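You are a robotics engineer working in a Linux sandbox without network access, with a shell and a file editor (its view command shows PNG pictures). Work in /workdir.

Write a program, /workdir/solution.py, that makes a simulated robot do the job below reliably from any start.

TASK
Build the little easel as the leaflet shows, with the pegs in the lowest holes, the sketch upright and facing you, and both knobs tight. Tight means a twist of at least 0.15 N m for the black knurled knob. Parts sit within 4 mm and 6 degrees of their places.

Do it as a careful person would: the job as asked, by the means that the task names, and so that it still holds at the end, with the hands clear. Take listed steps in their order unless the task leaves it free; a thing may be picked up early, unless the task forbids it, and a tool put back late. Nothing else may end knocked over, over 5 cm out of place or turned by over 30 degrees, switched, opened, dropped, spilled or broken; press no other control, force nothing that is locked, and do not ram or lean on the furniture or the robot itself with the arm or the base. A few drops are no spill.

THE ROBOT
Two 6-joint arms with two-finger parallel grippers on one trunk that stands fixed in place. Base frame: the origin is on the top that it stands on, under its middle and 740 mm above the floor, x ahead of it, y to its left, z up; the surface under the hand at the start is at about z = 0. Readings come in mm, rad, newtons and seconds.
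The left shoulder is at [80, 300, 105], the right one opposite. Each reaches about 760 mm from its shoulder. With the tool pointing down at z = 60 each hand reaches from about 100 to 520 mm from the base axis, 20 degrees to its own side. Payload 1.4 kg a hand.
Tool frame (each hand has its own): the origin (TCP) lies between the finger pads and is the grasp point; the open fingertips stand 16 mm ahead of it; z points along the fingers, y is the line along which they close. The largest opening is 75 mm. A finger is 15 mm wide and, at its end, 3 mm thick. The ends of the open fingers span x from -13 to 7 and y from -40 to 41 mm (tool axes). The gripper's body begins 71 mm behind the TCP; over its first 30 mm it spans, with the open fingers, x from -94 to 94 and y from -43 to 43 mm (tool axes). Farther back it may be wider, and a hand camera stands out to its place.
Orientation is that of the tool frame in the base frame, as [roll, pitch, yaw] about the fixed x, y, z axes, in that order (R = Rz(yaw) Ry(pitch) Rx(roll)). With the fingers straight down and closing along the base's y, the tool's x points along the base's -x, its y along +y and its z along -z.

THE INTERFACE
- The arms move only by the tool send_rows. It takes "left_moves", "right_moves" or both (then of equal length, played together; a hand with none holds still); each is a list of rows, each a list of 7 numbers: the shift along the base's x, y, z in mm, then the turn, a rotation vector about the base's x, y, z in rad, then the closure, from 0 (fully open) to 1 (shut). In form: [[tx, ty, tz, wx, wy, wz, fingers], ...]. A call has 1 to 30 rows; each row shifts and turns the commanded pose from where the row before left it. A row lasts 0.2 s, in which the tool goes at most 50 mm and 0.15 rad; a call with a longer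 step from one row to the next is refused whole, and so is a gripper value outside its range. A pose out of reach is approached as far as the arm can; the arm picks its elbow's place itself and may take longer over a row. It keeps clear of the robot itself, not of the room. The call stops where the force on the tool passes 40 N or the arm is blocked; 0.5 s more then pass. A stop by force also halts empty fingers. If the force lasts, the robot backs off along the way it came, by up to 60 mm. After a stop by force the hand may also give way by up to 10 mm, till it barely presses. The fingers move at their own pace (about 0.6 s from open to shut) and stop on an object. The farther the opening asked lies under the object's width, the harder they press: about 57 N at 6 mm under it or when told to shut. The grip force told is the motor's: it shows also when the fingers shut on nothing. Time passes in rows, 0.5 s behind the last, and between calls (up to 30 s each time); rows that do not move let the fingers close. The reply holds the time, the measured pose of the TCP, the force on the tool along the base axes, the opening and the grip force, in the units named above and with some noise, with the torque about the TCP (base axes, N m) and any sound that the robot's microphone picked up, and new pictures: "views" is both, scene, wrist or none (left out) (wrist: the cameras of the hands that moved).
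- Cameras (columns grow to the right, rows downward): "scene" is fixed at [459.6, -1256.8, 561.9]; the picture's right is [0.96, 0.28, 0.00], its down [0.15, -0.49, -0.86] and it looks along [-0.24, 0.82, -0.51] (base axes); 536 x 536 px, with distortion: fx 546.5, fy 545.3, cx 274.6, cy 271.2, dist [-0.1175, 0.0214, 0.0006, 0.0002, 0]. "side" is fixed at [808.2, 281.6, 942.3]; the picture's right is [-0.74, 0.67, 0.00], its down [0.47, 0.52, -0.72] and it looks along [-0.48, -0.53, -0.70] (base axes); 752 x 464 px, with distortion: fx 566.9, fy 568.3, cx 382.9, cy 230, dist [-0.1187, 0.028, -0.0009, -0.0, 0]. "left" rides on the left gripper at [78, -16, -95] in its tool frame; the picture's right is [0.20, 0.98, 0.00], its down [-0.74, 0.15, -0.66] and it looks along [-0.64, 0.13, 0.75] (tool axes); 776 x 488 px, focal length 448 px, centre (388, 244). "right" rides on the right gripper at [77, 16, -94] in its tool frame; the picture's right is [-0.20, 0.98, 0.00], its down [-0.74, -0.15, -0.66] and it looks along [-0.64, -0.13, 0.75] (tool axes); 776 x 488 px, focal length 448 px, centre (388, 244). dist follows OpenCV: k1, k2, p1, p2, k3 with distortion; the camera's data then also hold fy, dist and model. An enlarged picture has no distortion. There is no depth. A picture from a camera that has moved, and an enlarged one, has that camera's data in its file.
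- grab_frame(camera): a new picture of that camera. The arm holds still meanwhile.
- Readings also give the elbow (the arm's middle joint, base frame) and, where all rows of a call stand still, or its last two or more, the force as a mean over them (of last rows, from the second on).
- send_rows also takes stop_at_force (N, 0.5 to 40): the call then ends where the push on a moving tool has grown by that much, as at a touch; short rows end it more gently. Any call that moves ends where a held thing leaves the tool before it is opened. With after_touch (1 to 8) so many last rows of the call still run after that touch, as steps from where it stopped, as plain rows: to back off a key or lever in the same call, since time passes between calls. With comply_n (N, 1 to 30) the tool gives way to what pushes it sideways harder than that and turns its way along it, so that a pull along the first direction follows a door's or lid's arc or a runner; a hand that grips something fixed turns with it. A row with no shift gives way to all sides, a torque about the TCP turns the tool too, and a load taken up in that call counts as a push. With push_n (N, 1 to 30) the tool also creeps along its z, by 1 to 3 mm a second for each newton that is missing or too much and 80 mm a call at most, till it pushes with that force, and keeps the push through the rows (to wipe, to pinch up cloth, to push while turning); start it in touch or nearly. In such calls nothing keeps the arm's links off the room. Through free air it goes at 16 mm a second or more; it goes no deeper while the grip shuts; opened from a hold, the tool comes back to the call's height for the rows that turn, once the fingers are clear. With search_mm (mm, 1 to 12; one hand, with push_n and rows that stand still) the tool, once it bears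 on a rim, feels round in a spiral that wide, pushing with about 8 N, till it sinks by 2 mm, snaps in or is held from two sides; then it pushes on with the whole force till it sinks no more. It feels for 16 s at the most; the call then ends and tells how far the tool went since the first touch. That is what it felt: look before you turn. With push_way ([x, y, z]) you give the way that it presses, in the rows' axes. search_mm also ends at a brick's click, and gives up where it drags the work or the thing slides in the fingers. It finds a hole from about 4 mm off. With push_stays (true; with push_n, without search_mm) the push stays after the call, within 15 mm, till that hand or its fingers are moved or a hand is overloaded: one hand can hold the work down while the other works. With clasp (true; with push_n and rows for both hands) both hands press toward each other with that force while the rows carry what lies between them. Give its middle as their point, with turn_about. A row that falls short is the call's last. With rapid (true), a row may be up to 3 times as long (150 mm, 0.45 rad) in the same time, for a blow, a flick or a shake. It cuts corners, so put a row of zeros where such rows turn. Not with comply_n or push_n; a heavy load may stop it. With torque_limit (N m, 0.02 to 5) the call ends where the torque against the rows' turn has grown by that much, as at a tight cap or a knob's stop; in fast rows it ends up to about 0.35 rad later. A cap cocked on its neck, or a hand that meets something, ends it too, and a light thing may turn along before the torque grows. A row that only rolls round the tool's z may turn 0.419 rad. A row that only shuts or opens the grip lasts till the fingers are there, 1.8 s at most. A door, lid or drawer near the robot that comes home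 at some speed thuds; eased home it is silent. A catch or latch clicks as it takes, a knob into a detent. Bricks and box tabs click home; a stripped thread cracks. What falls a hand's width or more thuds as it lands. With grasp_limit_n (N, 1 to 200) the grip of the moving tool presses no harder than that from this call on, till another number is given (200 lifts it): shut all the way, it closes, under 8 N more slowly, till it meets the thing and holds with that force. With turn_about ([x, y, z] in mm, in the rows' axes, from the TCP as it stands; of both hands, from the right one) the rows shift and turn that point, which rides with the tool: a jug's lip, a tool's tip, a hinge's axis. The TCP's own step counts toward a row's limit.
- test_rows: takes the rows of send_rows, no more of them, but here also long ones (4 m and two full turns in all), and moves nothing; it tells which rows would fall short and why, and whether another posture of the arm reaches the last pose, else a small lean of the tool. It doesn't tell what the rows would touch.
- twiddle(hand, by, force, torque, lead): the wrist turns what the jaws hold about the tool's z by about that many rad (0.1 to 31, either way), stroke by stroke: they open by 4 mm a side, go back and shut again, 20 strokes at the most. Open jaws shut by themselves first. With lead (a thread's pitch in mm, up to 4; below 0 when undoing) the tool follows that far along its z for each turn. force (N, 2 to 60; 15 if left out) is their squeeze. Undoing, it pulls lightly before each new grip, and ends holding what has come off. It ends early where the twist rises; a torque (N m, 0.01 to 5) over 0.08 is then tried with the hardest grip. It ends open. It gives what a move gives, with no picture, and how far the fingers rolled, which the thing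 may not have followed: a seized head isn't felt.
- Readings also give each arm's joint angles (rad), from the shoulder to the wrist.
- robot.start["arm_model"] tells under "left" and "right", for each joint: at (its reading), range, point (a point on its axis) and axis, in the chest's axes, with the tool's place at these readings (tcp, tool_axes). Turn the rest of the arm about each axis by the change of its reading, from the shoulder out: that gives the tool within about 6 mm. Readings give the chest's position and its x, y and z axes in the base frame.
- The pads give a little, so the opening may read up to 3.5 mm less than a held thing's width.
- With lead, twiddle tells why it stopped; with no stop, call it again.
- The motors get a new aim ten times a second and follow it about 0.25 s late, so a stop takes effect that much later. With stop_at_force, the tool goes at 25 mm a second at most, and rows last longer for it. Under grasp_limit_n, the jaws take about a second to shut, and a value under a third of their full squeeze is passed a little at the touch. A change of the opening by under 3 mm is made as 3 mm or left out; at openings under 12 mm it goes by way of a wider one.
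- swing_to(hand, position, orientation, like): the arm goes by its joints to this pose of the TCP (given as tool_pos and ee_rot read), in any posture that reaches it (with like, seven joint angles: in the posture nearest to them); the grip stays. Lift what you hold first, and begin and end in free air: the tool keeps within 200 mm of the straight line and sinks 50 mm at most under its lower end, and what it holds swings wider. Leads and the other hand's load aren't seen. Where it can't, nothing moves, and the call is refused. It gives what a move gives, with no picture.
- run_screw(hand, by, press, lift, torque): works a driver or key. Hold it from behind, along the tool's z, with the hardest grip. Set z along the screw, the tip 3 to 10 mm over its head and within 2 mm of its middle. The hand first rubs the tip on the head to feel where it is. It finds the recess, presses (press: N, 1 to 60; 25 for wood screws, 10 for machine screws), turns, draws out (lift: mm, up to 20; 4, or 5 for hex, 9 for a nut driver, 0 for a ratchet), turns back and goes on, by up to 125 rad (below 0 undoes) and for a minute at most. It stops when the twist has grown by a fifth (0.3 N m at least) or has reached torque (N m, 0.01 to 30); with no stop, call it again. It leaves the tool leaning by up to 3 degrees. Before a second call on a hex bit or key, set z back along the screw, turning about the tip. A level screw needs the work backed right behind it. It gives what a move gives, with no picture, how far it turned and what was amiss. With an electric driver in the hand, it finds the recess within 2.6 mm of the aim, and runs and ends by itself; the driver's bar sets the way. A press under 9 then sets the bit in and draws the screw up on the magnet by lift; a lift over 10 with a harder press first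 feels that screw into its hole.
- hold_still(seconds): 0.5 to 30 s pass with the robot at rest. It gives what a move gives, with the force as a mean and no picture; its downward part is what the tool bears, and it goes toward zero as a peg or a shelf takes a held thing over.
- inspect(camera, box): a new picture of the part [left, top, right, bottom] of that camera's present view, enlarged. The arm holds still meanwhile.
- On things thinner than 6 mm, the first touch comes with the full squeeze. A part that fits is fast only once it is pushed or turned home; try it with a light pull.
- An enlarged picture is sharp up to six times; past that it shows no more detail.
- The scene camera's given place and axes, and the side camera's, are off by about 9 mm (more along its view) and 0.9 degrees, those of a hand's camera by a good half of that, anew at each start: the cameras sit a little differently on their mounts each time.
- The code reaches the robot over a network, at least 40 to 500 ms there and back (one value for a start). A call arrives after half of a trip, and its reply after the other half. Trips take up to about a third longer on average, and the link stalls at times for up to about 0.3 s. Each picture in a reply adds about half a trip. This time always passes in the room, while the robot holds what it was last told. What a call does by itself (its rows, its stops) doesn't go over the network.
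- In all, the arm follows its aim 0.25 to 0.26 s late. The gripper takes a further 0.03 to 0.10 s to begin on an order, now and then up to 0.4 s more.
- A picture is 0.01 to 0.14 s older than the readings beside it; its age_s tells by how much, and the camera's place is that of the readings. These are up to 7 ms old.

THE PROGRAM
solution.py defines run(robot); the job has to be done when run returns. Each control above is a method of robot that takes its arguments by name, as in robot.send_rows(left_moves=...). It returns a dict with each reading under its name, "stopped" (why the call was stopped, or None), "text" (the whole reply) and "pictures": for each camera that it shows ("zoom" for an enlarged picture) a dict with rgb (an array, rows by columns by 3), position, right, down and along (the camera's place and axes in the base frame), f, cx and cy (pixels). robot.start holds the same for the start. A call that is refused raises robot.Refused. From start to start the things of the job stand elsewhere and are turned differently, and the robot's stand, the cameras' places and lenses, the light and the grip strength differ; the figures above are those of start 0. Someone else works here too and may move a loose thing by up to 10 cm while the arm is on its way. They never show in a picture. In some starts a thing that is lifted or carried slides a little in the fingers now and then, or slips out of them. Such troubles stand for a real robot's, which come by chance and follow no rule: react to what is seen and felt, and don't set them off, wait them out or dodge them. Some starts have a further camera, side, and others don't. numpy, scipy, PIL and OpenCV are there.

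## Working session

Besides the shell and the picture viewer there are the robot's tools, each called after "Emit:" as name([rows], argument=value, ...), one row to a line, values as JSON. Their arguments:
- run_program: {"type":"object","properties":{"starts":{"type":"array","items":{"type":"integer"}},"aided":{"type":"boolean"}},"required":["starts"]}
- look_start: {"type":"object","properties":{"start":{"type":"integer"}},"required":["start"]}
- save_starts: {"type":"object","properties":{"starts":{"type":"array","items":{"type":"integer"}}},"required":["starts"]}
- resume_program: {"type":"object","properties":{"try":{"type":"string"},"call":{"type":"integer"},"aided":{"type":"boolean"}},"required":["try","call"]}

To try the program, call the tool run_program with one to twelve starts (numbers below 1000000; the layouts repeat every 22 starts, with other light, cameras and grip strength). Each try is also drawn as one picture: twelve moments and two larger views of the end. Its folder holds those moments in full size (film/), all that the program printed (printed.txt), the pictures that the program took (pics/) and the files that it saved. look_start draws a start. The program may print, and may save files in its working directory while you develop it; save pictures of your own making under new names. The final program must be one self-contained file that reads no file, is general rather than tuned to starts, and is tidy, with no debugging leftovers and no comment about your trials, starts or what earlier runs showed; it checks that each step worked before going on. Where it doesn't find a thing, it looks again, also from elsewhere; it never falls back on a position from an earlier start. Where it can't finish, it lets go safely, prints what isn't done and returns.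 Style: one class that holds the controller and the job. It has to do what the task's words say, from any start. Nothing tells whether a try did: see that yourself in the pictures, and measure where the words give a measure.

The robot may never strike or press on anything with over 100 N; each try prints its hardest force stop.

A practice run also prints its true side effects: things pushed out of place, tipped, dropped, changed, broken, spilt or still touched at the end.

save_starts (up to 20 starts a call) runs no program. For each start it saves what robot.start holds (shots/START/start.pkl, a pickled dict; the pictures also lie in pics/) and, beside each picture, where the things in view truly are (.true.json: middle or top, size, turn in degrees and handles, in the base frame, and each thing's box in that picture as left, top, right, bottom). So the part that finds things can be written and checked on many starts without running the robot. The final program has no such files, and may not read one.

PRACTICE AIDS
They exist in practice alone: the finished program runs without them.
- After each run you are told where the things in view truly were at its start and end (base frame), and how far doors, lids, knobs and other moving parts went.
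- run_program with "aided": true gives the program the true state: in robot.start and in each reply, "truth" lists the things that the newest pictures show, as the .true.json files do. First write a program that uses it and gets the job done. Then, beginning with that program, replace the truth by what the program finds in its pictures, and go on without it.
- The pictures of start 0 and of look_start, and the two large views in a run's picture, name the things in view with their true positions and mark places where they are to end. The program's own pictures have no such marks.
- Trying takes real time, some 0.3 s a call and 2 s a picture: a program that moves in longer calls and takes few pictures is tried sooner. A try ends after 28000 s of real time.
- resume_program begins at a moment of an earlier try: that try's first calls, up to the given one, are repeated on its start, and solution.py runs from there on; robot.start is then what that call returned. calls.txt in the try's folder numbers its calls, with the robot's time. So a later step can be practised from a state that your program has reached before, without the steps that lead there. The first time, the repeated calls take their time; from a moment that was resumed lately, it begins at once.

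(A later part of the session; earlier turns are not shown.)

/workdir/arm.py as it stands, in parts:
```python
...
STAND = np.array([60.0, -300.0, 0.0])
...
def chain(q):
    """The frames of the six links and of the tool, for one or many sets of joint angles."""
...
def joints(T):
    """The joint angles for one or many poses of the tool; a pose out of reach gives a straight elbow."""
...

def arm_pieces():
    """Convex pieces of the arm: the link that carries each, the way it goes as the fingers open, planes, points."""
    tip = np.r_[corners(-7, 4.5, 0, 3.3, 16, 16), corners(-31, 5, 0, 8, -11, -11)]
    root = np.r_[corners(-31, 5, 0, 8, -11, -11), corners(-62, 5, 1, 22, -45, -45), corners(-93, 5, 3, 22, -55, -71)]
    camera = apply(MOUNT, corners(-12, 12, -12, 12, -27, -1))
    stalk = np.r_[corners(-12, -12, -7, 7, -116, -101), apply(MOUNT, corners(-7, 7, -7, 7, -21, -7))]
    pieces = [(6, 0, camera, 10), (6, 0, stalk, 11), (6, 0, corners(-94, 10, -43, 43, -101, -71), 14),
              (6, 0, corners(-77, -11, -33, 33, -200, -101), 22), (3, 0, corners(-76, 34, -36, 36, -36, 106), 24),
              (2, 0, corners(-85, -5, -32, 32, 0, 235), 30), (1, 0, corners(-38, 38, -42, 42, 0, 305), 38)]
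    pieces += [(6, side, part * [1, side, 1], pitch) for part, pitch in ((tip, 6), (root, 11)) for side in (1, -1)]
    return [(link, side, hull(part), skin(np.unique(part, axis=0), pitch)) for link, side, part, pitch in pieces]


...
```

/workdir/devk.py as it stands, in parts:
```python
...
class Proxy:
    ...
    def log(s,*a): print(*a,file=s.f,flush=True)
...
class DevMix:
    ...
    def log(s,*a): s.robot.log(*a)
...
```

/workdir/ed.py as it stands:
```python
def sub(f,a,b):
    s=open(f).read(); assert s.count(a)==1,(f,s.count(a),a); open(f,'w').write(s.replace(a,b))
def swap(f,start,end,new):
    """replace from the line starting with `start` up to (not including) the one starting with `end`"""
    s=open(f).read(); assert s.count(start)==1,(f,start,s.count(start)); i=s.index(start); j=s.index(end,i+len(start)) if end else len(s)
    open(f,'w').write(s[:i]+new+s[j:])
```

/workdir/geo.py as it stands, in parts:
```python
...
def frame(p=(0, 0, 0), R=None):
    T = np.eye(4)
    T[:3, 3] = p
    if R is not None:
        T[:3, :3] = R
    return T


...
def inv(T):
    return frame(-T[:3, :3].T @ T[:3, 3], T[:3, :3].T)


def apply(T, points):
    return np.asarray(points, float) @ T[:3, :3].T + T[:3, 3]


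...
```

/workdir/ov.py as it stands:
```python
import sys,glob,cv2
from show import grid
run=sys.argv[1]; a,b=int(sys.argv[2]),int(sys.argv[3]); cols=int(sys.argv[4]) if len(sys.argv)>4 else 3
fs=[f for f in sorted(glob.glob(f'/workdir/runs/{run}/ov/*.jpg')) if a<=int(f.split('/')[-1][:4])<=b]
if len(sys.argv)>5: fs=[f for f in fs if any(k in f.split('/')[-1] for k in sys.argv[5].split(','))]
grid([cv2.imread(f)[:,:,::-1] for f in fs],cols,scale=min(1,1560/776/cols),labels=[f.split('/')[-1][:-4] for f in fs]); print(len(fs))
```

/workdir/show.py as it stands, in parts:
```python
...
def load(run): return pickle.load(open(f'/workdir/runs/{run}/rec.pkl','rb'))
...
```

View /workdir/m.png

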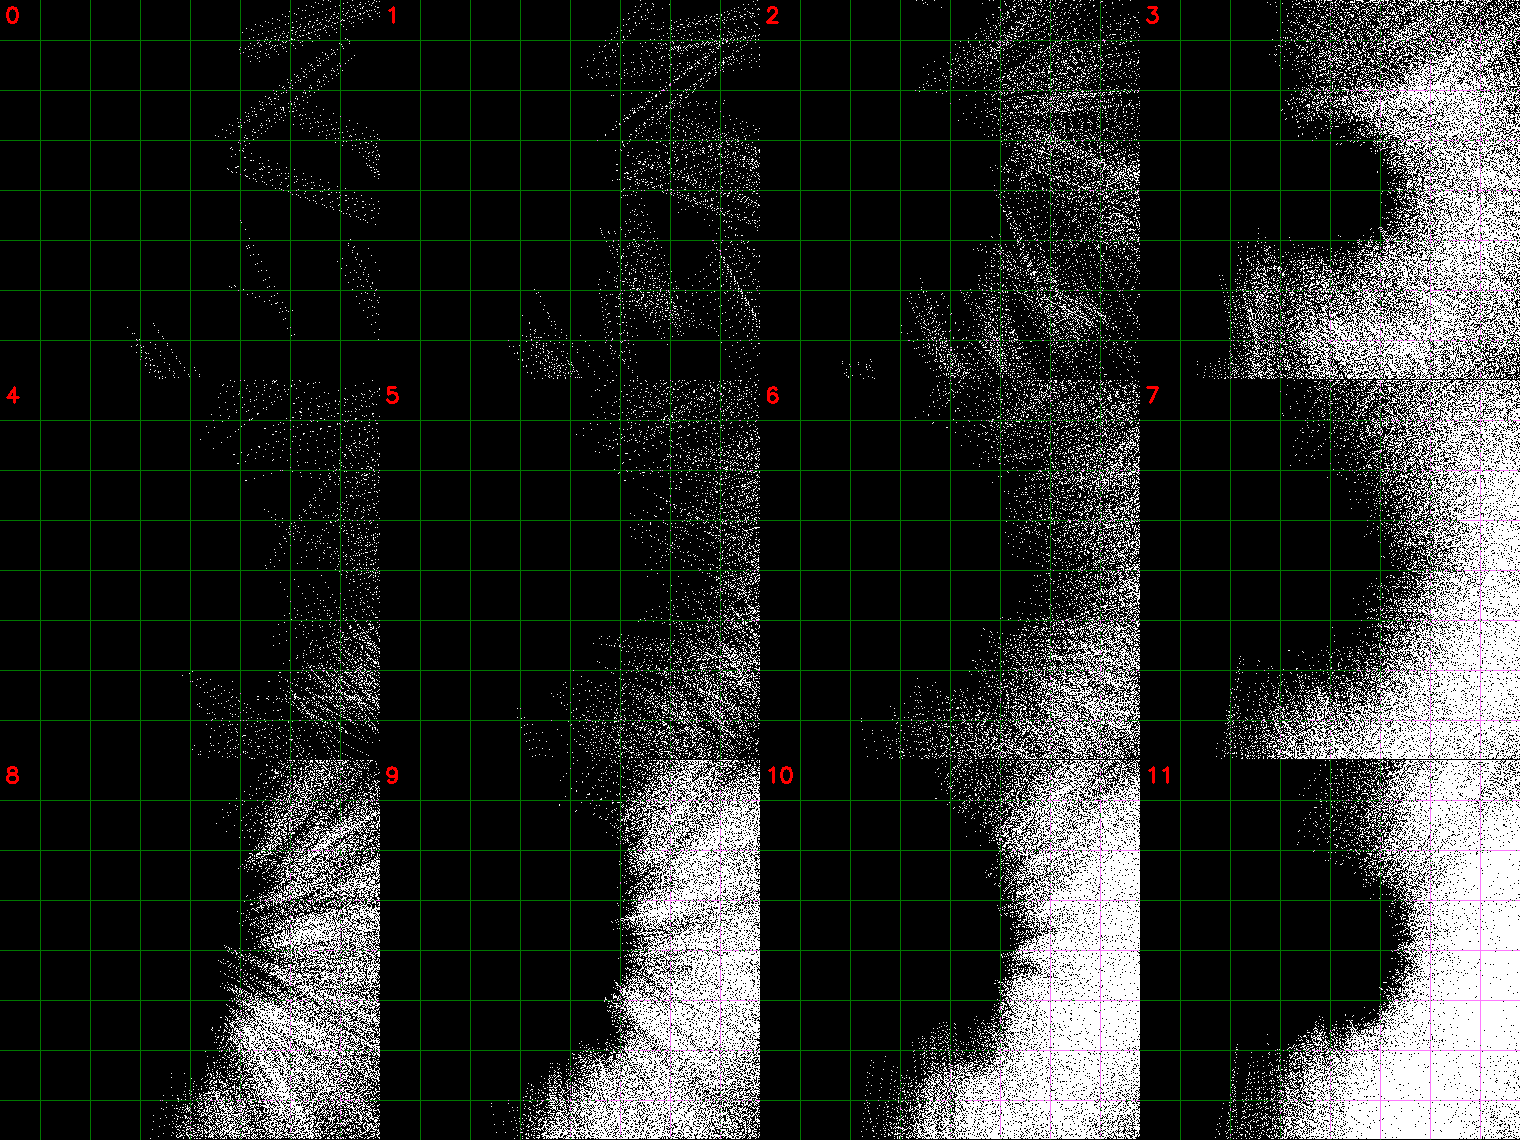

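```bash
cd /workdir; cat > t_sc4.py <<'EOF'
from devk import *
from show import grid
free,edge=pickle.load(open('sc.pkl','rb'))
q=joints(edge); F=chain(q)
pts=np.concatenate([p+Y*s*37.5/2 for l,s,_,p in [ARM[i] for i in (0,1,2,3,7,8,9,10)]])
W=np.einsum('nij,mj->nmi',F[:,6,:3,:3],pts)+F[:,6,None,:3,3]
L=np.einsum('nji,nmj->nmi',F[:,1,:3,:3],W-F[:,1,None,:3,3]); d=np.sqrt(L[...,0]**2+L[...,1]**2+(L[...,2]-L[...,2].clip(0,264))**2).min(1)
o=np.argsort(-d)[:40]
for i in o:
    # nearest base/shoulder points seen in the tool frame
    S=apply(inv(F[i,6]),[STAND+[0,0,20],STAND+[0,0,60],F[i,1,:3,3]])
    print(np.degrees(q[i]).round(0),round(d[i]),S.round(0).tolist())
EOF
python3 t_sc4.py
```

```text
[-86.  29. 116.  80.   7.  39.] 125 [[77.0, -53.0, 101.0], [98.0, -74.0, 74.0], [108.0, -90.0, 29.0]]
[-81.  30. 120.  82. -18. -70.] 117 [[67.0, 64.0, 85.0], [71.0, 96.0, 62.0], [65.0, 123.0, 21.0]]
[ 74.  12. 138.  67.  36. -63.] 116 [[-104.0, 149.0, -1.0], [-76.0, 162.0, -27.0], [-46.0, 159.0, -66.0]]
[-103.   -1.  128.   76.   11.   93.] 116 [[-5.0, -135.0, 80.0], [-13.0, -150.0, 44.0], [-22.0, -149.0, -5.0]]
[ 86.  -5. 142.  55.  19. -71.] 115 [[-47.0, 169.0, -3.0], [-32.0, 172.0, -40.0], [-21.0, 158.0, -85.0]]
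[-51.  11. 135.  64.  23. -53.] 113 [[-30.0, 155.0, 22.0], [-7.0, 163.0, -10.0], [12.0, 155.0, -55.0]]
[-94.  -4. 132.  69.  13.  83.] 112 [[25.0, -145.0, 54.0], [18.0, -157.0, 17.0], [6.0, -152.0, -31.0]]
[-91.  -5. 145.  51. -21.  69.] 111 [[-40.0, -169.0, -19.0], [-24.0, -171.0, -56.0], [-12.0, -154.0, -101.0]]
[ -67.    6.  125.   82.  -13. -106.] 111 [[-14.0, 112.0, 94.0], [-27.0, 131.0, 62.0], [-40.0, 136.0, 14.0]]
[-107.  -14.  146.   46.  -15.   61.] 106 [[13.0, -178.0, -30.0], [21.0, -172.0, -69.0], [21.0, -148.0, -112.0]]
[-71.   2. 129.  70.  -1. -47.] 106 [[65.0, 114.0, 67.0], [74.0, 124.0, 29.0], [71.0, 122.0, -20.0]]
[-102.    3.  139.   65.  -42.   84.] 106 [[-167.0, -134.0, -18.0], [-141.0, -149.0, -45.0], [-107.0, -148.0, -81.0]]
[-22.  27. 127.  77.  16. -48.] 105 [[-35.0, 111.0, 62.0], [-9.0, 130.0, 38.0], [16.0, 139.0, -4.0]]
[-64.  33. 117.  84.  -1.  37.] 105 [[30.0, -60.0, 105.0], [56.0, -80.0, 82.0], [76.0, -94.0, 40.0]]
[-43.  24. 146.  64.  72. -46.] 104 [[-117.0, 155.0, -114.0], [-79.0, 162.0, -121.0], [-32.0, 151.0, -135.0]]
[-68.  27. 124.  79.  -5.  44.] 104 [[12.0, -85.0, 84.0], [35.0, -104.0, 58.0], [53.0, -116.0, 14.0]]
[ -90.  -14.  141.   60.  -14. -106.] 104 [[-44.0, 160.0, 17.0], [-54.0, 163.0, -22.0], [-61.0, 146.0, -68.0]]
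[ 83.   0. 138.  41.  58.  30.] 104 [[210.0, -23.0, -99.0], [192.0, -52.0, -120.0], [156.0, -74.0, -144.0]]
[-41.  12. 131.  69.  13. -41.] 103 [[22.0, 127.0, 51.0], [43.0, 134.0, 18.0], [55.0, 130.0, -30.0]]
[-60.   3. 131.  70.  25.  55.] 103 [[114.0, -57.0, 43.0], [111.0, -79.0, 10.0], [95.0, -91.0, -35.0]]
[ 65.  -1. 127.  78. -10. -77.] 102 [[27.0, 110.0, 89.0], [24.0, 127.0, 53.0], [16.0, 129.0, 5.0]]
[-62.  12. 136.  59. -63. -70.] 101 [[168.0, 90.0, -79.0], [143.0, 118.0, -96.0], [103.0, 134.0, -118.0]]
[-85.  22. 117.  84. -10.  20.] 101 [[44.0, -82.0, 112.0], [71.0, -87.0, 84.0], [89.0, -85.0, 38.0]]
[-53.  -7. 130.  83.  30. 114.] 101 [[38.0, -136.0, 62.0], [15.0, -144.0, 30.0], [-8.0, -135.0, -12.0]]
[-45.  28. 133.  79.  33. -64.] 100 [[-132.0, 97.0, 19.0], [-106.0, 123.0, 2.0], [-74.0, 139.0, -32.0]]
[ 92.   7. 149.  52.  48. -52.] 98 [[-62.0, 162.0, -64.0], [-29.0, 160.0, -88.0], [1.0, 139.0, -121.0]]
[-81. -14. 135.  72. -18. -97.] 98 [[10.0, 143.0, 52.0], [-3.0, 150.0, 15.0], [-16.0, 138.0, -31.0]]
[-86.   7. 143.  52. -34.  30.] 97 [[36.0, -153.0, -32.0], [60.0, -142.0, -63.0], [72.0, -118.0, -104.0]]
[ -91.  -20.  145.   57.  -17. -113.] 97 [[-58.0, 165.0, -2.0], [-69.0, 162.0, -40.0], [-75.0, 139.0, -84.0]]
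[-45.   5. 133.  69.  28.  52.] 96 [[119.0, -37.0, 30.0], [117.0, -62.0, -1.0], [101.0, -79.0, -45.0]]
[ -66.   -6.  133.   73.   -4. -105.] 96 [[-57.0, 124.0, 69.0], [-64.0, 137.0, 31.0], [-67.0, 132.0, -18.0]]
[-98.   5. 129.  80.  -1. 104.] 96 [[-72.0, -89.0, 89.0], [-77.0, -111.0, 56.0], [-79.0, -119.0, 7.0]]
[-51.  13. 129.  76.  30.  54.] 96 [[117.0, -11.0, 44.0], [118.0, -40.0, 16.0], [106.0, -64.0, -25.0]]
[-55. -16. 153.  14.  44.   3.] 94 [[193.0, 5.0, -149.0], [173.0, -18.0, -174.0], [132.0, -37.0, -196.0]]
[-34. -18. 157.  36.  34. -62.] 92 [[-19.0, 168.0, -81.0], [-1.0, 155.0, -114.0], [9.0, 123.0, -150.0]]
[ 80.  -5. 134.  78.  30. 108.] 92 [[42.0, -123.0, 43.0], [20.0, -135.0, 12.0], [-5.0, -131.0, -30.0]]
[ 75.  14. 133.  80.  23. -62.] 91 [[-97.0, 98.0, 50.0], [-74.0, 119.0, 25.0], [-49.0, 127.0, -16.0]]
[ 84. -18. 152.  51.  41. -59.] 91 [[-57.0, 168.0, -55.0], [-33.0, 158.0, -85.0], [-15.0, 128.0, -120.0]]
[-109.  -33.  149.   52.    2.   85.] 89 [[-23.0, -169.0, -19.0], [-25.0, -161.0, -58.0], [-30.0, -132.0, -98.0]]
[-36.  26. 126.  80.   9.  49.] 89 [[39.0, -40.0, 78.0], [57.0, -66.0, 54.0], [67.0, -88.0, 10.0]]
```

```bash
cd /workdir; cat > t_sc5.py <<'EOF'
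from devk import *
from scipy.optimize import least_squares
free,edge=pickle.load(open('sc.pkl','rb'))
Fe=chain(joints(edge)); qf=joints(free); Ff=chain(qf[np.degrees(qf[:,2])>112])
def d(p,F,full=False):
    S=p[6:].reshape(-1,4); S=np.r_[S,S[1:]*[1,-1,1,1]]
    W=np.einsum('nij,mj->nmi',F[:,6,:3,:3],S[:,:3])+F[:,6,None,:3,3]
    B=W-STAND
    a=np.sqrt(np.clip(np.abs(B[...,0])-p[0],0,None)**2+np.clip(np.abs(B[...,1])-p[1],0,None)**2+np.clip(B[...,2]-p[2],0,None)**2)-S[:,3]
    L=np.einsum('nji,nmj->nmi',F[:,1,:3,:3],W-F[:,1,None,:3,3])-[p[3],0,0]
    b=np.sqrt(L[...,0]**2+L[...,1]**2+(L[...,2]-L[...,2].clip(p[4],264))**2)-S[:,3]+p[5]
    return np.c_[a,b] if full else np.minimum(a,b).min(1)
rng=np.random.default_rng(0)
for K in (3,4,5):
  bk=None
  for it in range(10):
    S=np.array([[83,16,-103,50],[-40,45,-30,100],[-44,5,-140,100],[0,40,0,70],[-70,30,-80,70]],float)[:K]; S+=rng.normal(size=(K,4))*12
    p0=np.r_[rng.uniform(0,30),rng.uniform(0,70),rng.uniform(10,70),0,0,10,S.ravel()]
    r=least_squares(lambda p:np.r_[d(p,Fe),(p-p0)*.01],p0,loss='soft_l1',f_scale=2,max_nfev=60)
    if bk is None or r.cost<bk.cost: bk=r
  p=bk.x; print(K,round(bk.cost),np.percentile(d(p,Fe),[0,1,5,50,95,99,100]).round(1),np.percentile(d(p,Ff),[0,1]).round(1),p[:6].round(0),np.bincount(d(p,Fe,True).argmin(1))); print(p[6:].reshape(-1,4).round(0))
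EOF
time timeout 150 python3 -u t_sc5.py
```

```text
3 2871 [-25.  -16.   -9.9   0.1  13.   25.7  29. ] [-25.  -5.] [ 17.  84.  52.  -7.  -6. -29.] [ 16  39   9  47   9 112  53  18  84   9]
[[  86.   18. -113.   37.]
 [ -17.   30.  -47.   61.]
 [ -84.  -54.  -58.   35.]]
4 1881 [-25.3 -17.9  -8.4   0.1   5.7  10.9  29.6] [-25.3  -5.2] [  8.  77.  46.  -4.  -3. -17.] [ 15  13  12  27  14  13  43 112  13  31  14  22  57  10]
[[  84.   18. -115.   47.]
 [ -75.   42.  -60.   57.]
 [  -9.   46.  -59.   54.]
 [  -2.   40.    1.   42.]]
5 1699 [-25.2 -18.1  -8.7   0.    5.4   7.2  12.4] [-25.2  -5.1] [  8.  77.  46.  -2.  -4. -15.] [ 14  11  13  28   0  15  11  44   0 112  30  13  12   3  57  21   9   3]
[[  83.   18. -115.   48.]
 [ -10.   46.  -59.   55.]
 [ -77.   43.  -59.   55.]
 [  -2.   39.    2.   42.]
 [ -40.    0. -156.   63.]]
real	2m24.433s
user	3m26.086s
sys	0m0.509s
```

```bash
cd /workdir; python3 - <<'EOF'
from ed import sub,swap
sub('arm.py','''def arm_pieces():''','''def self_room(F, width):
    """How far the hand is from where the robot stops it short of its own stand and upper arm, for sets of frames."""
    balls = np.array([[83, 18, -115, 48], [-40, 0, -156, 63]] + [[x, side * (y + width / 2), z, radius] for side in (1, -1)
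                     for x, y, z, radius in ((-10, 8, -59, 55), (-77, 6, -59, 55), (-2, 2, 2, 42))])
    at = balls[:, :3] @ F[:, 6, :3, :3].transpose(0, 2, 1) + F[:, 6, None, :3, 3]
    along = (at - F[:, 1, None, :3, 3]) @ F[:, 1, :3, :3]
    stand = np.linalg.norm((np.abs(at - STAND) - [8, 77, 46]).clip(0), axis=2)
    upper = np.linalg.norm(along - along.clip(0, [0, 0, 264]), axis=2) - 15
    return (np.minimum(stand, upper) - balls[:, 3]).min(1)


def arm_pieces():''')
EOF
cat > t_sc6.py <<'EOF'
from devk import *
import glob,re
free,edge=pickle.load(open('sc.pkl','rb'))
print(np.percentile(self_room(chain(joints(edge)),75),[0,1,5,50,95,99,100]).round(1))
for r in sorted(glob.glob('runs/025*'))+['runs/019_start0','runs/022_start0']:
    L=open(r+'/log.txt').read().split('\n'); bad={int(L[i-1].split()[0][1:]):l for i,l in enumerate(L) if 'out of reach' in l}
    g=[];b=[]
    if not os.path.exists(r+'/raw.pkl'): continue
    with open(r+'/raw.pkl','rb') as f:
        while f.peek(1):
            n,_,_,x=pickle.load(f)
            if 'right_joint angles' in x:
                v=self_room(chain(joints(frame(x['right_tool_pos'],Rotation.from_euler('xyz',x['right_ee_rot']).as_matrix()))[None]),x['right_gripper_width'])[0]
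                if n in bad: b.append((n,round(v),round(x['right_gripper_width']),bad[n].split('(')[1][6:34]))
                else: g.append((round(v),n))
    print(r,sorted(g)[:12]); print('   ',b)
EOF
python3 t_sc6.py
```

```text
[-25.8 -17.9  -9.6  -0.1   5.3   7.2  11.4]
runs/025_start23 [(-4, 88), (-4, 89), (-4, 90), (1, 77), (54, 461), (55, 316), (65, 455), (65, 459), (66, 318), (66, 460), (68, 283), (68, 327)]
    [(79, -4, 40, ' the arm would meet the robo'), (81, -4, 40, ' the arm would meet the robo'), (82, -4, 40, ' the arm would meet the robo'), (83, -4, 40, ' the arm would meet the robo'), (84, -4, 40, ' the arm would meet the robo'), (85, -4, 40, ' the arm would meet the robo'), (86, -4, 40, ' the arm would meet the robo'), (87, -4, 40, ' the arm would meet the robo')]
runs/025_start25 [(-6, 689), (-5, 697), (-2, 783), (0, 217), (1, 145), (1, 146), (3, 273), (10, 750), (13, 143), (17, 785), (19, 297), (24, 140)]
    [(213, 2, 18, ': the arm would meet the rob'), (215, 1, 18, ' the arm would meet the robo'), (216, 1, 18, ' the arm would meet the robo'), (269, 2, 18, ': the arm would meet the rob'), (271, 2, 18, ' the arm would meet the robo'), (272, 2, 18, ' the arm would meet the robo'), (624, 163, 40, ' joint 4 at its end '), (671, 136, 40, ' joint 4 at its end '), (684, -4, 0, ' the arm would meet the robo'), (686, -4, 0, ' the arm would meet the robo'), (687, -4, 0, ' the arm would meet the robo'), (688, -4, 0, ' the arm would meet the robo'), (692, -7, 0, ' the arm would meet the robo'), (694, -7, 0, ' the arm would meet the robo'), (695, -7, 0, ' the arm would meet the robo'), (696, -7, 0, ' the arm would meet the robo'), (708, 171, 44, ': joint 4 at its end '), (711, 171, 44, ' joint 4 at its end '), (713, 168, 44, ' joint 4 at its end '), (714, 164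, 44, ' joint 4 at its end '), (715, 160, 44, ' joint 4 at its end '), (746, -7, 0, ': the arm would meet the rob'), (747, -7, 0, ' the arm would meet the robo'), (749, -7, 0, ' the arm would meet the robo'), (789, 146, 44, ': joint 4 at its end '), (792, 170, 44, ' joint 4 at its end ')]
runs/025_start27 [(41, 258), (47, 259), (56, 261), (59, 452), (60, 755), (67, 173), (67, 446), (67, 450), (69, 175), (69, 218), (69, 269), (70, 263)]
    [(670, 158, 40, ' joint 4 at its end '), (674, 158, 40, ' joint 4 at its end '), (744, 167, 40, ' joint 4 at its end '), (767, 162, 0, ': joint 4 at its end '), (771, 172, 44, ' joint 4 at its end ')]
runs/025_start30 [(2, 363), (3, 208), (3, 209), (3, 210), (3, 362), (5, 347), (7, 349), (15, 351), (17, 200), (17, 352), (17, 353), (26, 219)]
    [(201, 3, 32, ' the arm would meet the robo'), (203, 3, 32, ' the arm would meet the robo'), (205, 3, 32, ' the arm would meet the robo'), (206, 3, 32, ' the arm would meet the robo'), (207, 3, 32, ' the arm would meet the robo'), (211, 3, 0, ' the arm would meet the robo'), (354, 0, 17, ': the arm would meet the rob'), (355, 1, 17, ' the arm would meet the robo'), (356, 64, 18, ': joint 6 at its end '), (358, 68, 32, ' joint 6 at its end '), (360, 4, 32, ' the arm would meet the robo'), (372, 152, 18, ' joint 4 at its end ')]
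runs/019_start0 [(51, 185), (53, 186), (60, 188), (60, 196), (68, 306), (71, 305), (73, 190), (73, 191), (80, 302), (80, 304), (84, 192), (87, 193)]
    [(257, 133, 17, ' joint 4 at its end '), (258, 132, 17, ' joint 4 at its end ')]
runs/022_start0 [(62, 516), (65, 538), (66, 520), (69, 518), (72, 519), (85, 530), (86, 535), (97, 539), (101, 541), (104, 532), (105, 533), (107, 534)]
    [(569, 161, 40, ' joint 4 at its end '), (591, 81, 44, ': joint 4 at its end '), (722, 168, 40, ' joint 4 at its end '), (732, 79, 44, ': joint 4 at its end ')]
```

```bash
cd /workdir; awk '/STEP face/{f=1} f' runs/025_start27/log.txt | grep -v "n 0 odds" | cut -c1-190 | head -120
```

```text
STEP face
shove [-70  82  14] 13 118.80088916974432
#748 t1469 r 14r [ 150.9   80.8 -235.8] [-3.5  8.8 -2.9] c1.00  -> [ 460.1 -115.9   49.6] F [-1.7 -0.1  3.1] T [-0.08  0.   -0.02] w 0.0 g 43.0 
#749 grab_frame {'camera': 'right'}
   see right upright 2: share 0.96 n 46 odds 1.7 d [ 1.5 -0.1 -0.8] [ 0.5  0.1 -0.5]
   see right ledge: share 0.82 n 60 odds 1.0 d [-1.1 -0.5 -1.4] [ 0.2 -1.  -0.1]
   see right plinth: share 1.00 n 100 odds 1.3 d [ 0.4 -0.4 -0.6] [-0.2 -0.2  0.7]
#750 t1472 r 5r [ 10.   -8.5 -23.8] [0.8 0.5 0.7] c1.00  -> [ 469.2 -125.3   25.3] F [-1.1  0.1  2.1] T [-0.1   0.01 -0.06] w 0.0 g 42.8 
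#751 t1479 r 30r [  10.6 -161.4   32.6] [  0.9   1.  -59.6] c1.00  -> [ 480.9 -282.6   56.8] F [-9.5 -3.  -1.3] T [ 0.06 -0.01  0.03] w 0.0 g 43.2 
#752 t1480 r 2r [0. 0. 0.] [0. 0. 0.] c1.00  -> [ 479.8 -283.1   57.3] F [-8.4 -2.2 -2.6] T [ 0.06 -0.07  0.04] w 0.0 g 43.2 
#753 inspect {'camera': 'scene', 'box': [177, 191, 326, 340]}
   see scene plinth: share 0.94 n 128 odds 2.4 d [-7.9  9.1  0.1] [-0.  -0.  10.1]
   see scene ledge: share 0.99 n 98 odds 1.0 d [ 0.1 -0.2  0.2] [-0.2  0.5  0.1]
   see scene sketch: share 1.00 n 30 odds 0.8 d [ 0.3 -0.3  0. ] [0.  0.  0.3]
   see scene clamp: share 1.00 n 13 odds 0.5 d [ 0.2  0.1 -0.2] [-0.  0. -0.]
   see scene upright 1: share 0.92 n 12 odds 0.3 d [-0.1  0.  -0. ] [0.  0.1 0.1]
   see scene peg 1: share 0.80 n 20 odds 0.2 d [ 0.3 -0.1  0.1] [0.2 0.8 0. ]
   see scene upright 2: share 0.97 n 34 odds 0.7 d [0.  0.3 0. ] [-0.1 -0.  -0.2]
   see scene peg 2: share 1.00 n 20 odds 0.2 d [0.2 0.2 1.2] [0.1 0.  0. ]
   see scene trough: share 1.00 n 54 odds 0.7 d [-0.1  0.2  0.8] [0.1 0.3 0.3]
#754 grab_frame {'camera': 'right'}
   see right plinth: share 1.00 n 83 odds 1.8 d [ 3.   0.  -1.2] [-0.2 -0.8  0.1]
   see right ledge: share 1.00 n 59 odds 3.0 d [-0.9 -1.3  1.6] [0.  0.3 0.2]
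   see right upright 2: share 0.95 n 56 odds 1.0 d [ 0.3 -0.2 -0.2] [0.1 0.1 0.2]
   see right peg 2: share 1.00 n 20 odds 0.6 d [-0.8  0.4  0.9] [ 0.1  0.6 -0. ]
   see right trough: share 1.00 n 43 odds 2.6 d [-0.8 -0.3 -1. ] [ 0.   1.1 -0.2]
   see right brace 2: share 0.82 n 34 odds 2.4 d [0.3 1.  2.2] [-1.4 -0.1 -1.4]
shove [ -54 -100   14] 13 79.61143589007497
#755 t1492 r 30r [-173.2  125.7  -23.4] [-46.3  17.2 119.5] c1.00  -> [ 305.9 -159.4   30.9] F [-0.5  1.4  1.8] T [0.07 0.09 0.02] w 0.0 g 43.0 
#756 grab_frame {'camera': 'right'}
   see right upright 1: share 0.79 n 28 odds 1.6 d [ 0.7 -0.3 -0.6] [-0.4  0.8  0.6]
   see right ledge: share 0.97 n 36 odds 1.6 d [-0.3  0.6  1.9] [ 0.  -0.3  0.1]
   see right plinth: share 1.00 n 86 odds 2.6 d [-0.2 -1.5 -1. ] [-0.  -0.2  0.4]
#757 t1495 r 5r [22.4 -5.8 -8.3] [ 0.1 -0.5  0. ] c1.00  -> [ 329.7 -167.3   26.7] F [-0.8  0.1  3.2] T [-0.06 -0.03 -0.05] w 0.0 g 43.3 
#758 t1497 r 3r [-1.   1.5 -2.7] [0.3 0.6 0.3] c1.00  -> [ 328.9 -165.5   23.1] F [-1.   0.   2.6] T [-0.07 -0.02 -0.04] w 0.0 g 43.5 
#759 t1504 r 30r [ 150.6 -115.2   21.5] [  0.7   1.1 -60.3] c1.00  -> [ 483.5 -279.5   45.1] F [-10.2  -6.    1.3] T [-0.03 -0.05  0.09] w 0.0 g 42.5 
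#760 t1505 r 2r [0. 0. 0.] [0. 0. 0.] c1.00  -> [ 481.3 -279.9   45.5] F [-4.  -2.9  0. ] T [-0.07 -0.08  0.08] w 0.0 g 43.4 
#761 inspect {'camera': 'scene', 'box': [236, 227, 360, 350]}
   see scene plinth: share 0.06 n 144 odds 1.8 d [  3.4 -16.8   0.1] [ 0.  -0.  -2.9]
   see scene ledge: share 0.28 n 80 odds 0.8 d [-1.5 -5.4 -0. ] [-0.1 -0.   2.6]
   see scene sketch: share 0.32 n 25 odds 1.0 d [ 0.3 -0.3  0. ] [ 0.  -0.8  1.9]
   see scene peg 1: share 0.12 n 17 odds 0.5 d [-0.1  2.3  3.7] [ 0.   0.2 -0. ]
   see scene upright 2: share 0.24 n 50 odds 0.4 d [-1.7  3.1 -0.1] [-0.   0.  -0.4]
   see scene trough: share 0.25 n 51 odds 1.1 d [-9.   4.8  0. ] [0. 0. 3.]
   see scene brace 1: share 0.24 n 17 odds 0.8 d [-8.8 -1.3  0.2] [ 0.1 -0.1 -0.8]
   see scene brace 2: share 0.05 n 20 odds 0.1 d [0.1 0.9 0. ] [-0.   0.  -0.1]
#762 grab_frame {'camera': 'right'}
   see right plinth: share 0.31 n 49 odds 0.9 d [5.3 4.9 0.1] [ 0.1 -0.2  2.5]
   wider ledge 1 6.6
   see right ledge: share 0.81 n 36 odds 1.2 d [-3.4  5.2 -1.3] [ 0.8 -2.3 -2.1]
   see right upright 1: share 0.38 n 13 odds 1.3 d [1.4 0.6 0.2] [ 0.5 -0.7  0.3]
   see right peg 1: share 0.71 n 14 odds 0.3 d [-0.6  0.3  0.9] [-0.7 -0.  -0. ]
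   see right brace 1: share 1.00 n 11 odds 1.5 d [ 2.8 -0.8 -0.7] [-0.5  1.3  2.3]
shove [ -54 -100   14] 9 28.665783706665138
#763 t1514 r 7r [ -6.7 -27.5  -1.6] [ 13.7 -11.3   3.9] c1.00  -> [ 471.8 -306.    40.9] F [ 5.6  3.2 -0.1] T [-0.07  0.03 -0.06] w 0.0 g 43.0 
#764 grab_frame {'camera': 'right'}
   see right upright 1: share 0.29 n 31 odds 0.4 d [ 0.8 -1.4 -0.1] [-0.  -0.  -0.2]
   see right ledge: share 0.15 n 41 odds 0.5 d [-0.5 -1.  -0.1] [-0.   0.2  0.3]
   see right plinth: share 0.17 n 82 odds 1.9 d [-1.4  3.2  3.2] [ 0.   0.5 -1.6]
#765 t1518 r 5r [  9.1 -21.8 -14.3] [ 0.3 -0.9  0.5] c1.00  -> [ 478.  -322.5   25.6] F [3.5 5.9 2.8] T [-0.04  0.25 -0.38] w 0.0 g 42.8 
#766 t1520 r 3r [ 1.9 -4.4  1.2] [-1.2 -0.3  0.1] c1.00  -> [ 478.3 -323.8   24.4] F [0.3 7.2 4. ] T [ 0.09  0.44 -0.54] w 0.0 g 43.5 
#767 t1525 r 25r [   2.3 -119.6   29.5] [ -1.1  -0.1 -39.9] c1.00  -> [ 490.4 -458.5   61.2] F [-15.3  -2.1   3.9] T [ 0.06 -0.19  0.04] w 0.0 g 43.1 
   TEXT right hand out of reach, approached as far as the arm can: row 23 (row 23: joint 4 at its end (1 is at the shoulder); short by 6.0 mm and 0.0 rad) | the right forearm leant on someth
#768 inspect {'camera': 'scene', 'box': [205, 234, 365, 395]}
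   see scene plinth: share 0.08 n 116 odds 0.5 d [ 1.7 -4.5  0. ] [-0.  -0.   0.2]
   see scene ledge: share 0.20 n 108 odds 2.1 d [-17.9  -4.7   0.5] [ 0.4 -0.2  5. ]
   see scene sketch: share 0.30 n 10 odds 0.3 d [-1.6 -1.1  0.3] [ 0.2 -0.1  0.4]
   see scene clamp: share 0.29 n 21 odds 0.9 d [-3.8  7.5  0.2] [ 0.  -0.   0.7]
   wider upright 1 1 8.9
   see scene upright 1: share 0.81 n 26 odds 1.0 d [ 8.6 -3.1  0.2] [ 0.9 -0.1 -0.5]
   see scene peg 1: share 0.09 n 11 odds 0.3 d [ 0.2  0.5 -0.4] [ 0.3 -0.   0.2]
   see scene upright 2: share 0.29 n 58 odds 0.6 d [-2.   1.3 -0. ] [ 0.1 -0.1  0.3]
   see scene peg 2: share 0.79 n 14 odds 0.8 d [ 0.2 -2.9 -1.7] [-1.1  0.7 -0. ]
   see scene trough: share 0.00 n 16 odds 0.0 d [-0.  0. -0.] [-0.  0.  0.]
   see scene brace 1: share 0.25 n 24 odds 0.8 d [ 0.6 -1.   0.7] [0.2 0.2 0.4]
   see scene brace 2: share 0.20 n 25 odds 0.1 d [-0.1 -0.1 -0. ] [-0.1  0.   0. ]
#769 grab_frame {'camera': 'right'}
   see right plinth: share 0.12 n 43 odds 0.1 d [ 0.2 -0.2 -0.3] [-0. -0.  0.]
   see right ledge: share 0.59 n 41 odds 0.8 d [-0.6  1.1  0.4] [ 0.3 -0.6  0.2]
   see right upright 1: share 0.00 n 8 odds 0.0 d [-0. -0. -0.] [-0.  0. -0.]
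   see right peg 1: share 0.33 n 12 odds 0.6 d [ 0.2 -0.6 -0.4] [-0.2  0.1 -0. ]
   see right brace 1: share 0.11 n 19 odds 0.4 d [-0.4 -0.2  0.1] [-0.   0.1  0.1]
== plinth err[-65.2 -77.5  -0.3]
== CK face0 call 769 t 1525 real 3008 send 1890 grab 409 insp 387
STEP tighten knob 2
#770 t1544 r 30r [-219.1 -170.3  268.6] [-19.9 -59.4  76.9] c0.41  -> [ 261.1 -627.1  319.8] F [ 0.5 -5.3  5.7] T [ 0.    0.07 -0.11] w 43.9 g 0.1 
   TEXT the right forearm leant on something, up to 20 N
#771 t1546 r 12r [-35.6 101.4 -41.3] [22.8  0.5  3.1] c0.41  -> [ 238.6 -570.1  303.8] F [-1.3 -4.7  4.3] T [-0.11  0.03 -0.01] w 43.9 g 0.0 
   TEXT right hand out of reach, approached as far as the arm can: row 7 (row 7: joint 4 at its end (1 is at the shoulder); short by 12.0 mm and 0.052 rad)
#772 grab_frame {'camera': 'right'}
   see right clamp: share 0.30 n 10 odds 0.2 d [ 0.2 -0.3  0.3] [-0.1 -0.  -0. ]
   see right rail: share 0.30 n 23 odds 0.6 d [ 0.9  0.1 -0.7] [-0.1 -0.2 -0.3]
   see right knob 1: share 0.33 n 15 odds 0.4 d [ 0.3  0.2 -0.9] [ 0.1 -0.2  0. ]
   see right knob 2: share 0.52 n 48 odds 0.9 d [-0.3 -0.2  0.9] [1.  0.7 0.1]
SAY setback: the knob 2 does not show as it should ['tighten', 'tighten', 'reach', 'expect']
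RECOVER
#773 t1550 r 2r [0. 0. 0.] [0. 0. 0.] c0.41  -> [ 238.7 -569.7  303.7] F [-2.3 -4.   2.6] T [-0.11  0.05  0.01] w 43.9 g 0.0 
#774 t1552 r 1r [0. 0. 0.] [0. 0. 0.] c0.31 {'grasp_limit_n': 200} -> [ 238.5 -570.1  303.5] F [-0.3  0.1  0.9] T [0.   0.   0.01] w 51.9 g 0.1 
#775 t1559 r 30r [-44.9  17.6 -65.3] [124.4  -8.3 -73. ] c1.00  -> [ 193.4 -549.5  236.8] F [-0.6 -3.2  2.3] T [-0.01  0.06  0.01] w 0.0 g 42.9 
#776 t1561 r 20r [-28.    4.1 -76.3] [ 84.  -10.4 -42.6] c1.00  -> [ 185.4 -556.2  225.9] F [ 2.5 -0.3  7.4] T [-0.16  0.23 -0.05] w 0.0 g 43.4 stopped in row 6 (right hand): the arm was blo
   TEXT the right wrist leant on something, up to 45 N | hardest press of base, trunk or arm so far: 44 N | stops so far: 1 | stopped in row 6 (right hand): the arm was blocked (hand on some
SAY setback: the arm was stopped on its way: stopped in row 6 (right hand): the arm was blocked (hand on something outside); the commanded pose is now the measured one ['recover', 'confirm',
RECOVER
#777 t1563 r 2r [0. 0. 0.] [0. 0. 0.] c1.00  -> [ 185.2 -556.8  225.2] F [1.7 1.1 0.6] T [-0.09  0.08  0.  ] w 0.0 g 42.6 
   TEXT the right wrist leant on something, up to 15 N | hardest press of base, trunk or arm so far: 44 N | stops so far: 1
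#778 t1564 r 1r [0. 0. 0.] [0. 0. 0.] c0.89 {'grasp_limit_n': 200} -> [ 185.3 -556.7  225.4] F [-1.3 -6.   2.4] T [-0.09  0.11  0.06] w 8.0 g 0.1 
   TEXT hardest press of base, trunk or arm so far: 44 N | stops so far: 1
#779 t1566 r 16r [  4.2   7.1 -72.2] [ 66.8 -11.7 -29.9] c1.00  -> [ 183.8 -567.2  211.7] F [ 3.9 -2.5 14.9] T [-0.25  0.43 -0.08] w 0.0 g 43.2 stopped in row 6 (right hand): the arm was blo
   TEXT the right wrist leant on something, up to 46 N | hardest press of base, trunk or arm so far: 45 N | stops so far: 2 | stopped in row 6 (right hand): the arm was blocked (hand on some
SAY setback: the arm was stopped on its way: stopped in row 6 (right hand): the arm was blocked (hand on something outside); the commanded pose is now the measured one ['recover', 'confirm',
RECOVER
#780 t1568 r 2r [0. 0. 0.] [0. 0. 0.] c1.00  -> [ 183.  -566.9  214.8] F [4.2 1.1 8. ] T [-0.08  0.21 -0.05] w 0.0 g 42.7 
   TEXT the right wrist leant on something, up to 20 N | hardest press of base, trunk or arm so far: 45 N | stops so far: 2
#781 t1570 r 1r [0. 0. 0.] [0. 0. 0.] c0.89 {'grasp_limit_n': 200} -> [ 183.7 -566.8  215.8] F [ 0.7 -0.1 -0.2] T [ 0.01 -0.03  0.03] w 8.0 g 0.2 
   TEXT the right wrist leant on something, up to 14 N | hardest press of base, trunk or arm so far: 45 N | stops so far: 2
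#782 t1576 r 23r [166.1 229.8 -20. ] [-34.5  49.7  16.7] c1.00  -> [ 350.  -332.7  193.8] F [ 3.1 -0.9  2. ] T [ 0.02 -0.01  0.1 ] w 0.0 g 43.2 
   TEXT hardest press of base, trunk or arm so far: 45 N | stops so far: 2
#783 grab_frame {'camera': 'right'}
   see right upright 1: share 0.12 n 32 odds 0.7 d [-5.1 -0.9 -0.2] [ 0.2 -0.1 -3.6]
   see right ledge: share 0.14 n 51 odds 1.4 d [15.5  0.5 -2.5] [-0.4 -0.1  1.4]
```

```bash
cd /workdir; python3 ov.py 025_start27 748 770 3
```

```text
9
```

View /workdir/m.png

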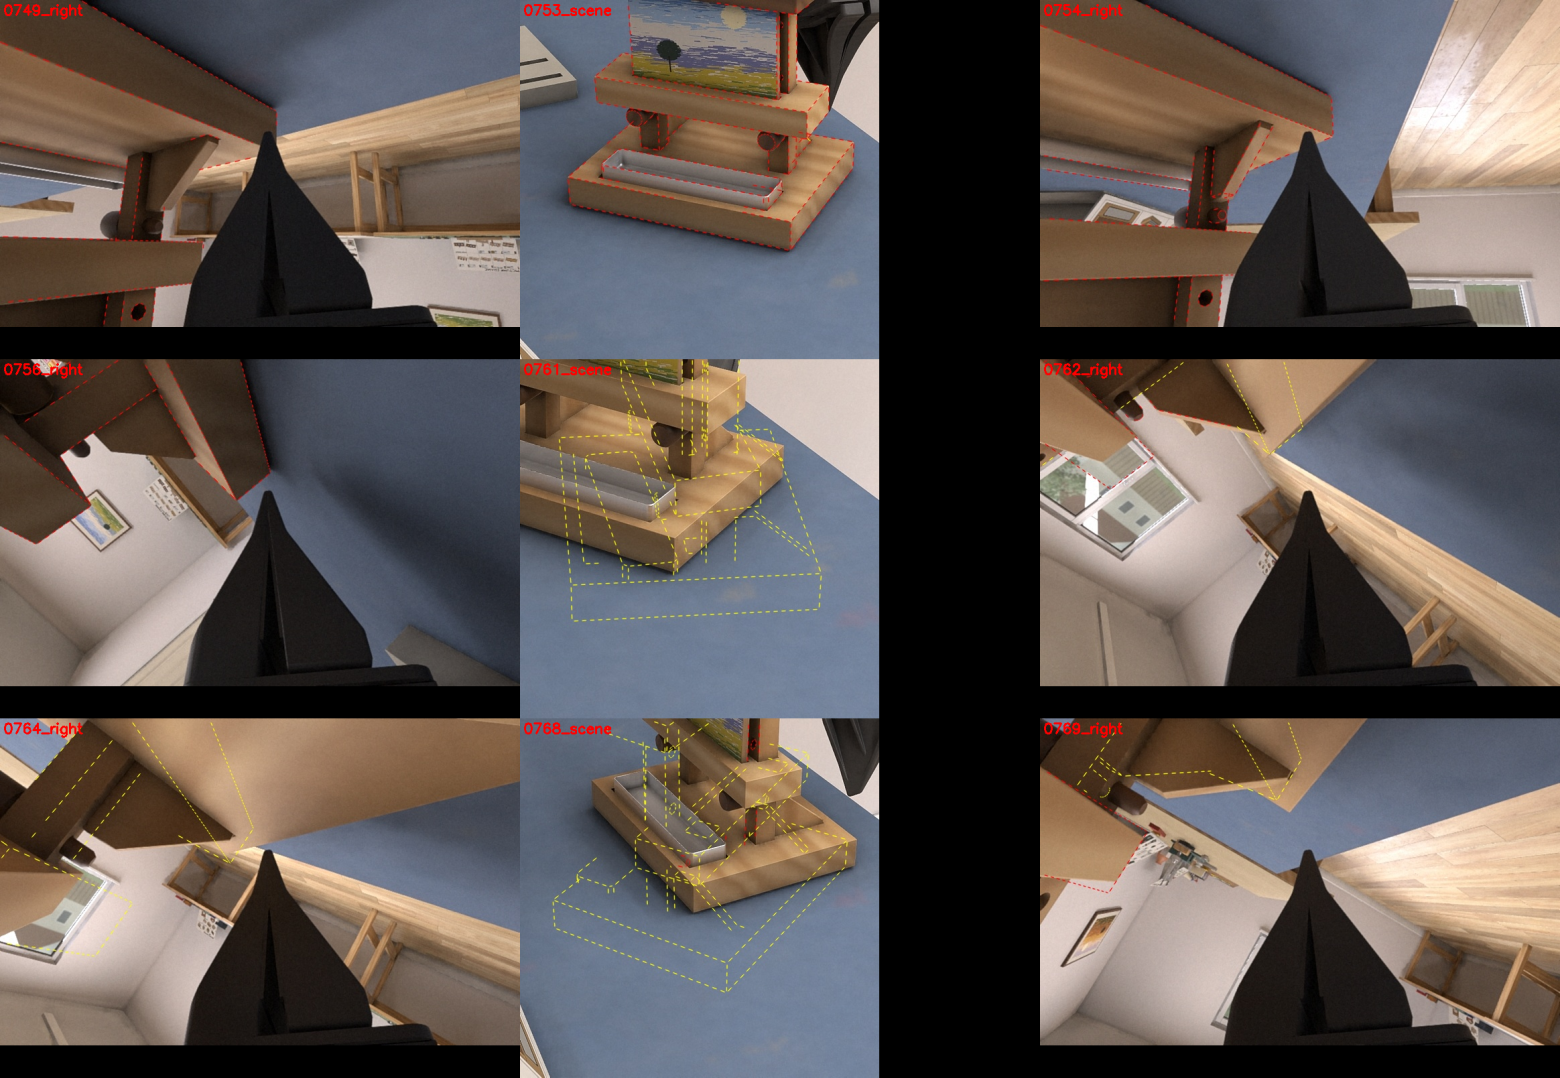

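```bash
cd /workdir; for s in 23 25 27 30; do echo "--- $s"; grep -n "^SAY" runs/025_start$s/log.txt | cut -c1-170; done; grep -h "TEXT" runs/025_start*/log.txt | grep -v "out of reach\|hardest press" | sed -E 's/[0-9.]+/N/g' | sort | uniq -c | sort -rn | head
```

```text
--- 23
822:SAY setback: the fingers missed the plinth ['secure', 'secure', 'make_room', 'slide', 'shut']
2200:SAY setback: the sketch has come out again ['secure', 'secure', 'mount_part']
2813:SAY setback: the sketch does not go in ['secure', 'secure', 'mount_part', 'insert']
2882:SAY setback: no grasp on the upright 1 suits ['secure', 'secure', 'mend', 'mount_part', 'fetch', 'plan']
2930:SAY setback: no grasp on the upright 1 suits ['secure', 'secure', 'mend', 'mount_part', 'fetch', 'plan']
3638:SAY setback: the sketch does not go in ['secure', 'secure', 'mount_part', 'insert']
--- 25
1238:SAY setback: the knob 2 is not where it was ['secure', 'secure', 'mount_part', 'fetch', 'put_down', 'miss', 'lose']
1467:SAY setback: the knob 2 is not where it was ['secure', 'secure', 'mount_part', 'fetch', 'put_down', 'miss', 'lose']
3209:SAY setback: the fingers missed the knob 2 ['tighten', 'tighten', 'stroke']
3241:SAY setback: the arm was stopped on its way: stopped in row 10 (right hand): the force on the tool passed its limit at 60 N (the readings are from after the stop); t
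3307:SAY setback: the plinth is not where it was ['recover', 'confirm', 'lose']
--- 27
1560:SAY setback: the clamp is not where it was ['secure', 'secure', 'mount_part', 'fetch', 'take', 'reach', 'expect', 'miss', 'lose']
2999:SAY setback: the knob 2 does not show as it should ['tighten', 'tighten', 'reach', 'expect']
3006:SAY setback: the arm was stopped on its way: stopped in row 6 (right hand): the arm was blocked (hand on something outside); the commanded pose is now the measured o
3014:SAY setback: the arm was stopped on its way: stopped in row 6 (right hand): the arm was blocked (hand on something outside); the commanded pose is now the measured o
3082:SAY setback: the plinth is not where it was ['recover', 'confirm', 'lose']
3369:SAY nowhere to be seen: plinth ['recover', 'locate']
3372:SAY the knob 2 is not tight; the knob 1 is not tight 
--- 30
1485:SAY setback: the upright 2 is not where it was ['secure', 'secure', 'mount_part', 'fetch', 'take', 'reach', 'expect', 'lose']
1743:SAY setback: the fingers missed the upright 2 ['secure', 'secure', 'mount_part', 'fetch', 'take', 'shut']
2284:SAY setback: the plinth is not where it was ['secure', 'secure', 'make_room', 'slide', 'reach', 'expect', 'miss', 'lose']
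2835:SAY nowhere to be seen: plinth ['recover', 'locate']
2837:SAY the peg 1 is not in its place; the peg 2 is not in its place; the ledge is not in its place; the sketch is not in its place; the clamp is not in its place; the r
    181    TEXT stops so far: N, the hardest at N N
      4    TEXT the right forearm leant on something, up to N N
      3    TEXT stops so far: N, the hardest at N N | stopped in row N (right hand): the force on the tool passed its limit at N N (the readings are from after the stop); the commanded pose is now the measured one
```

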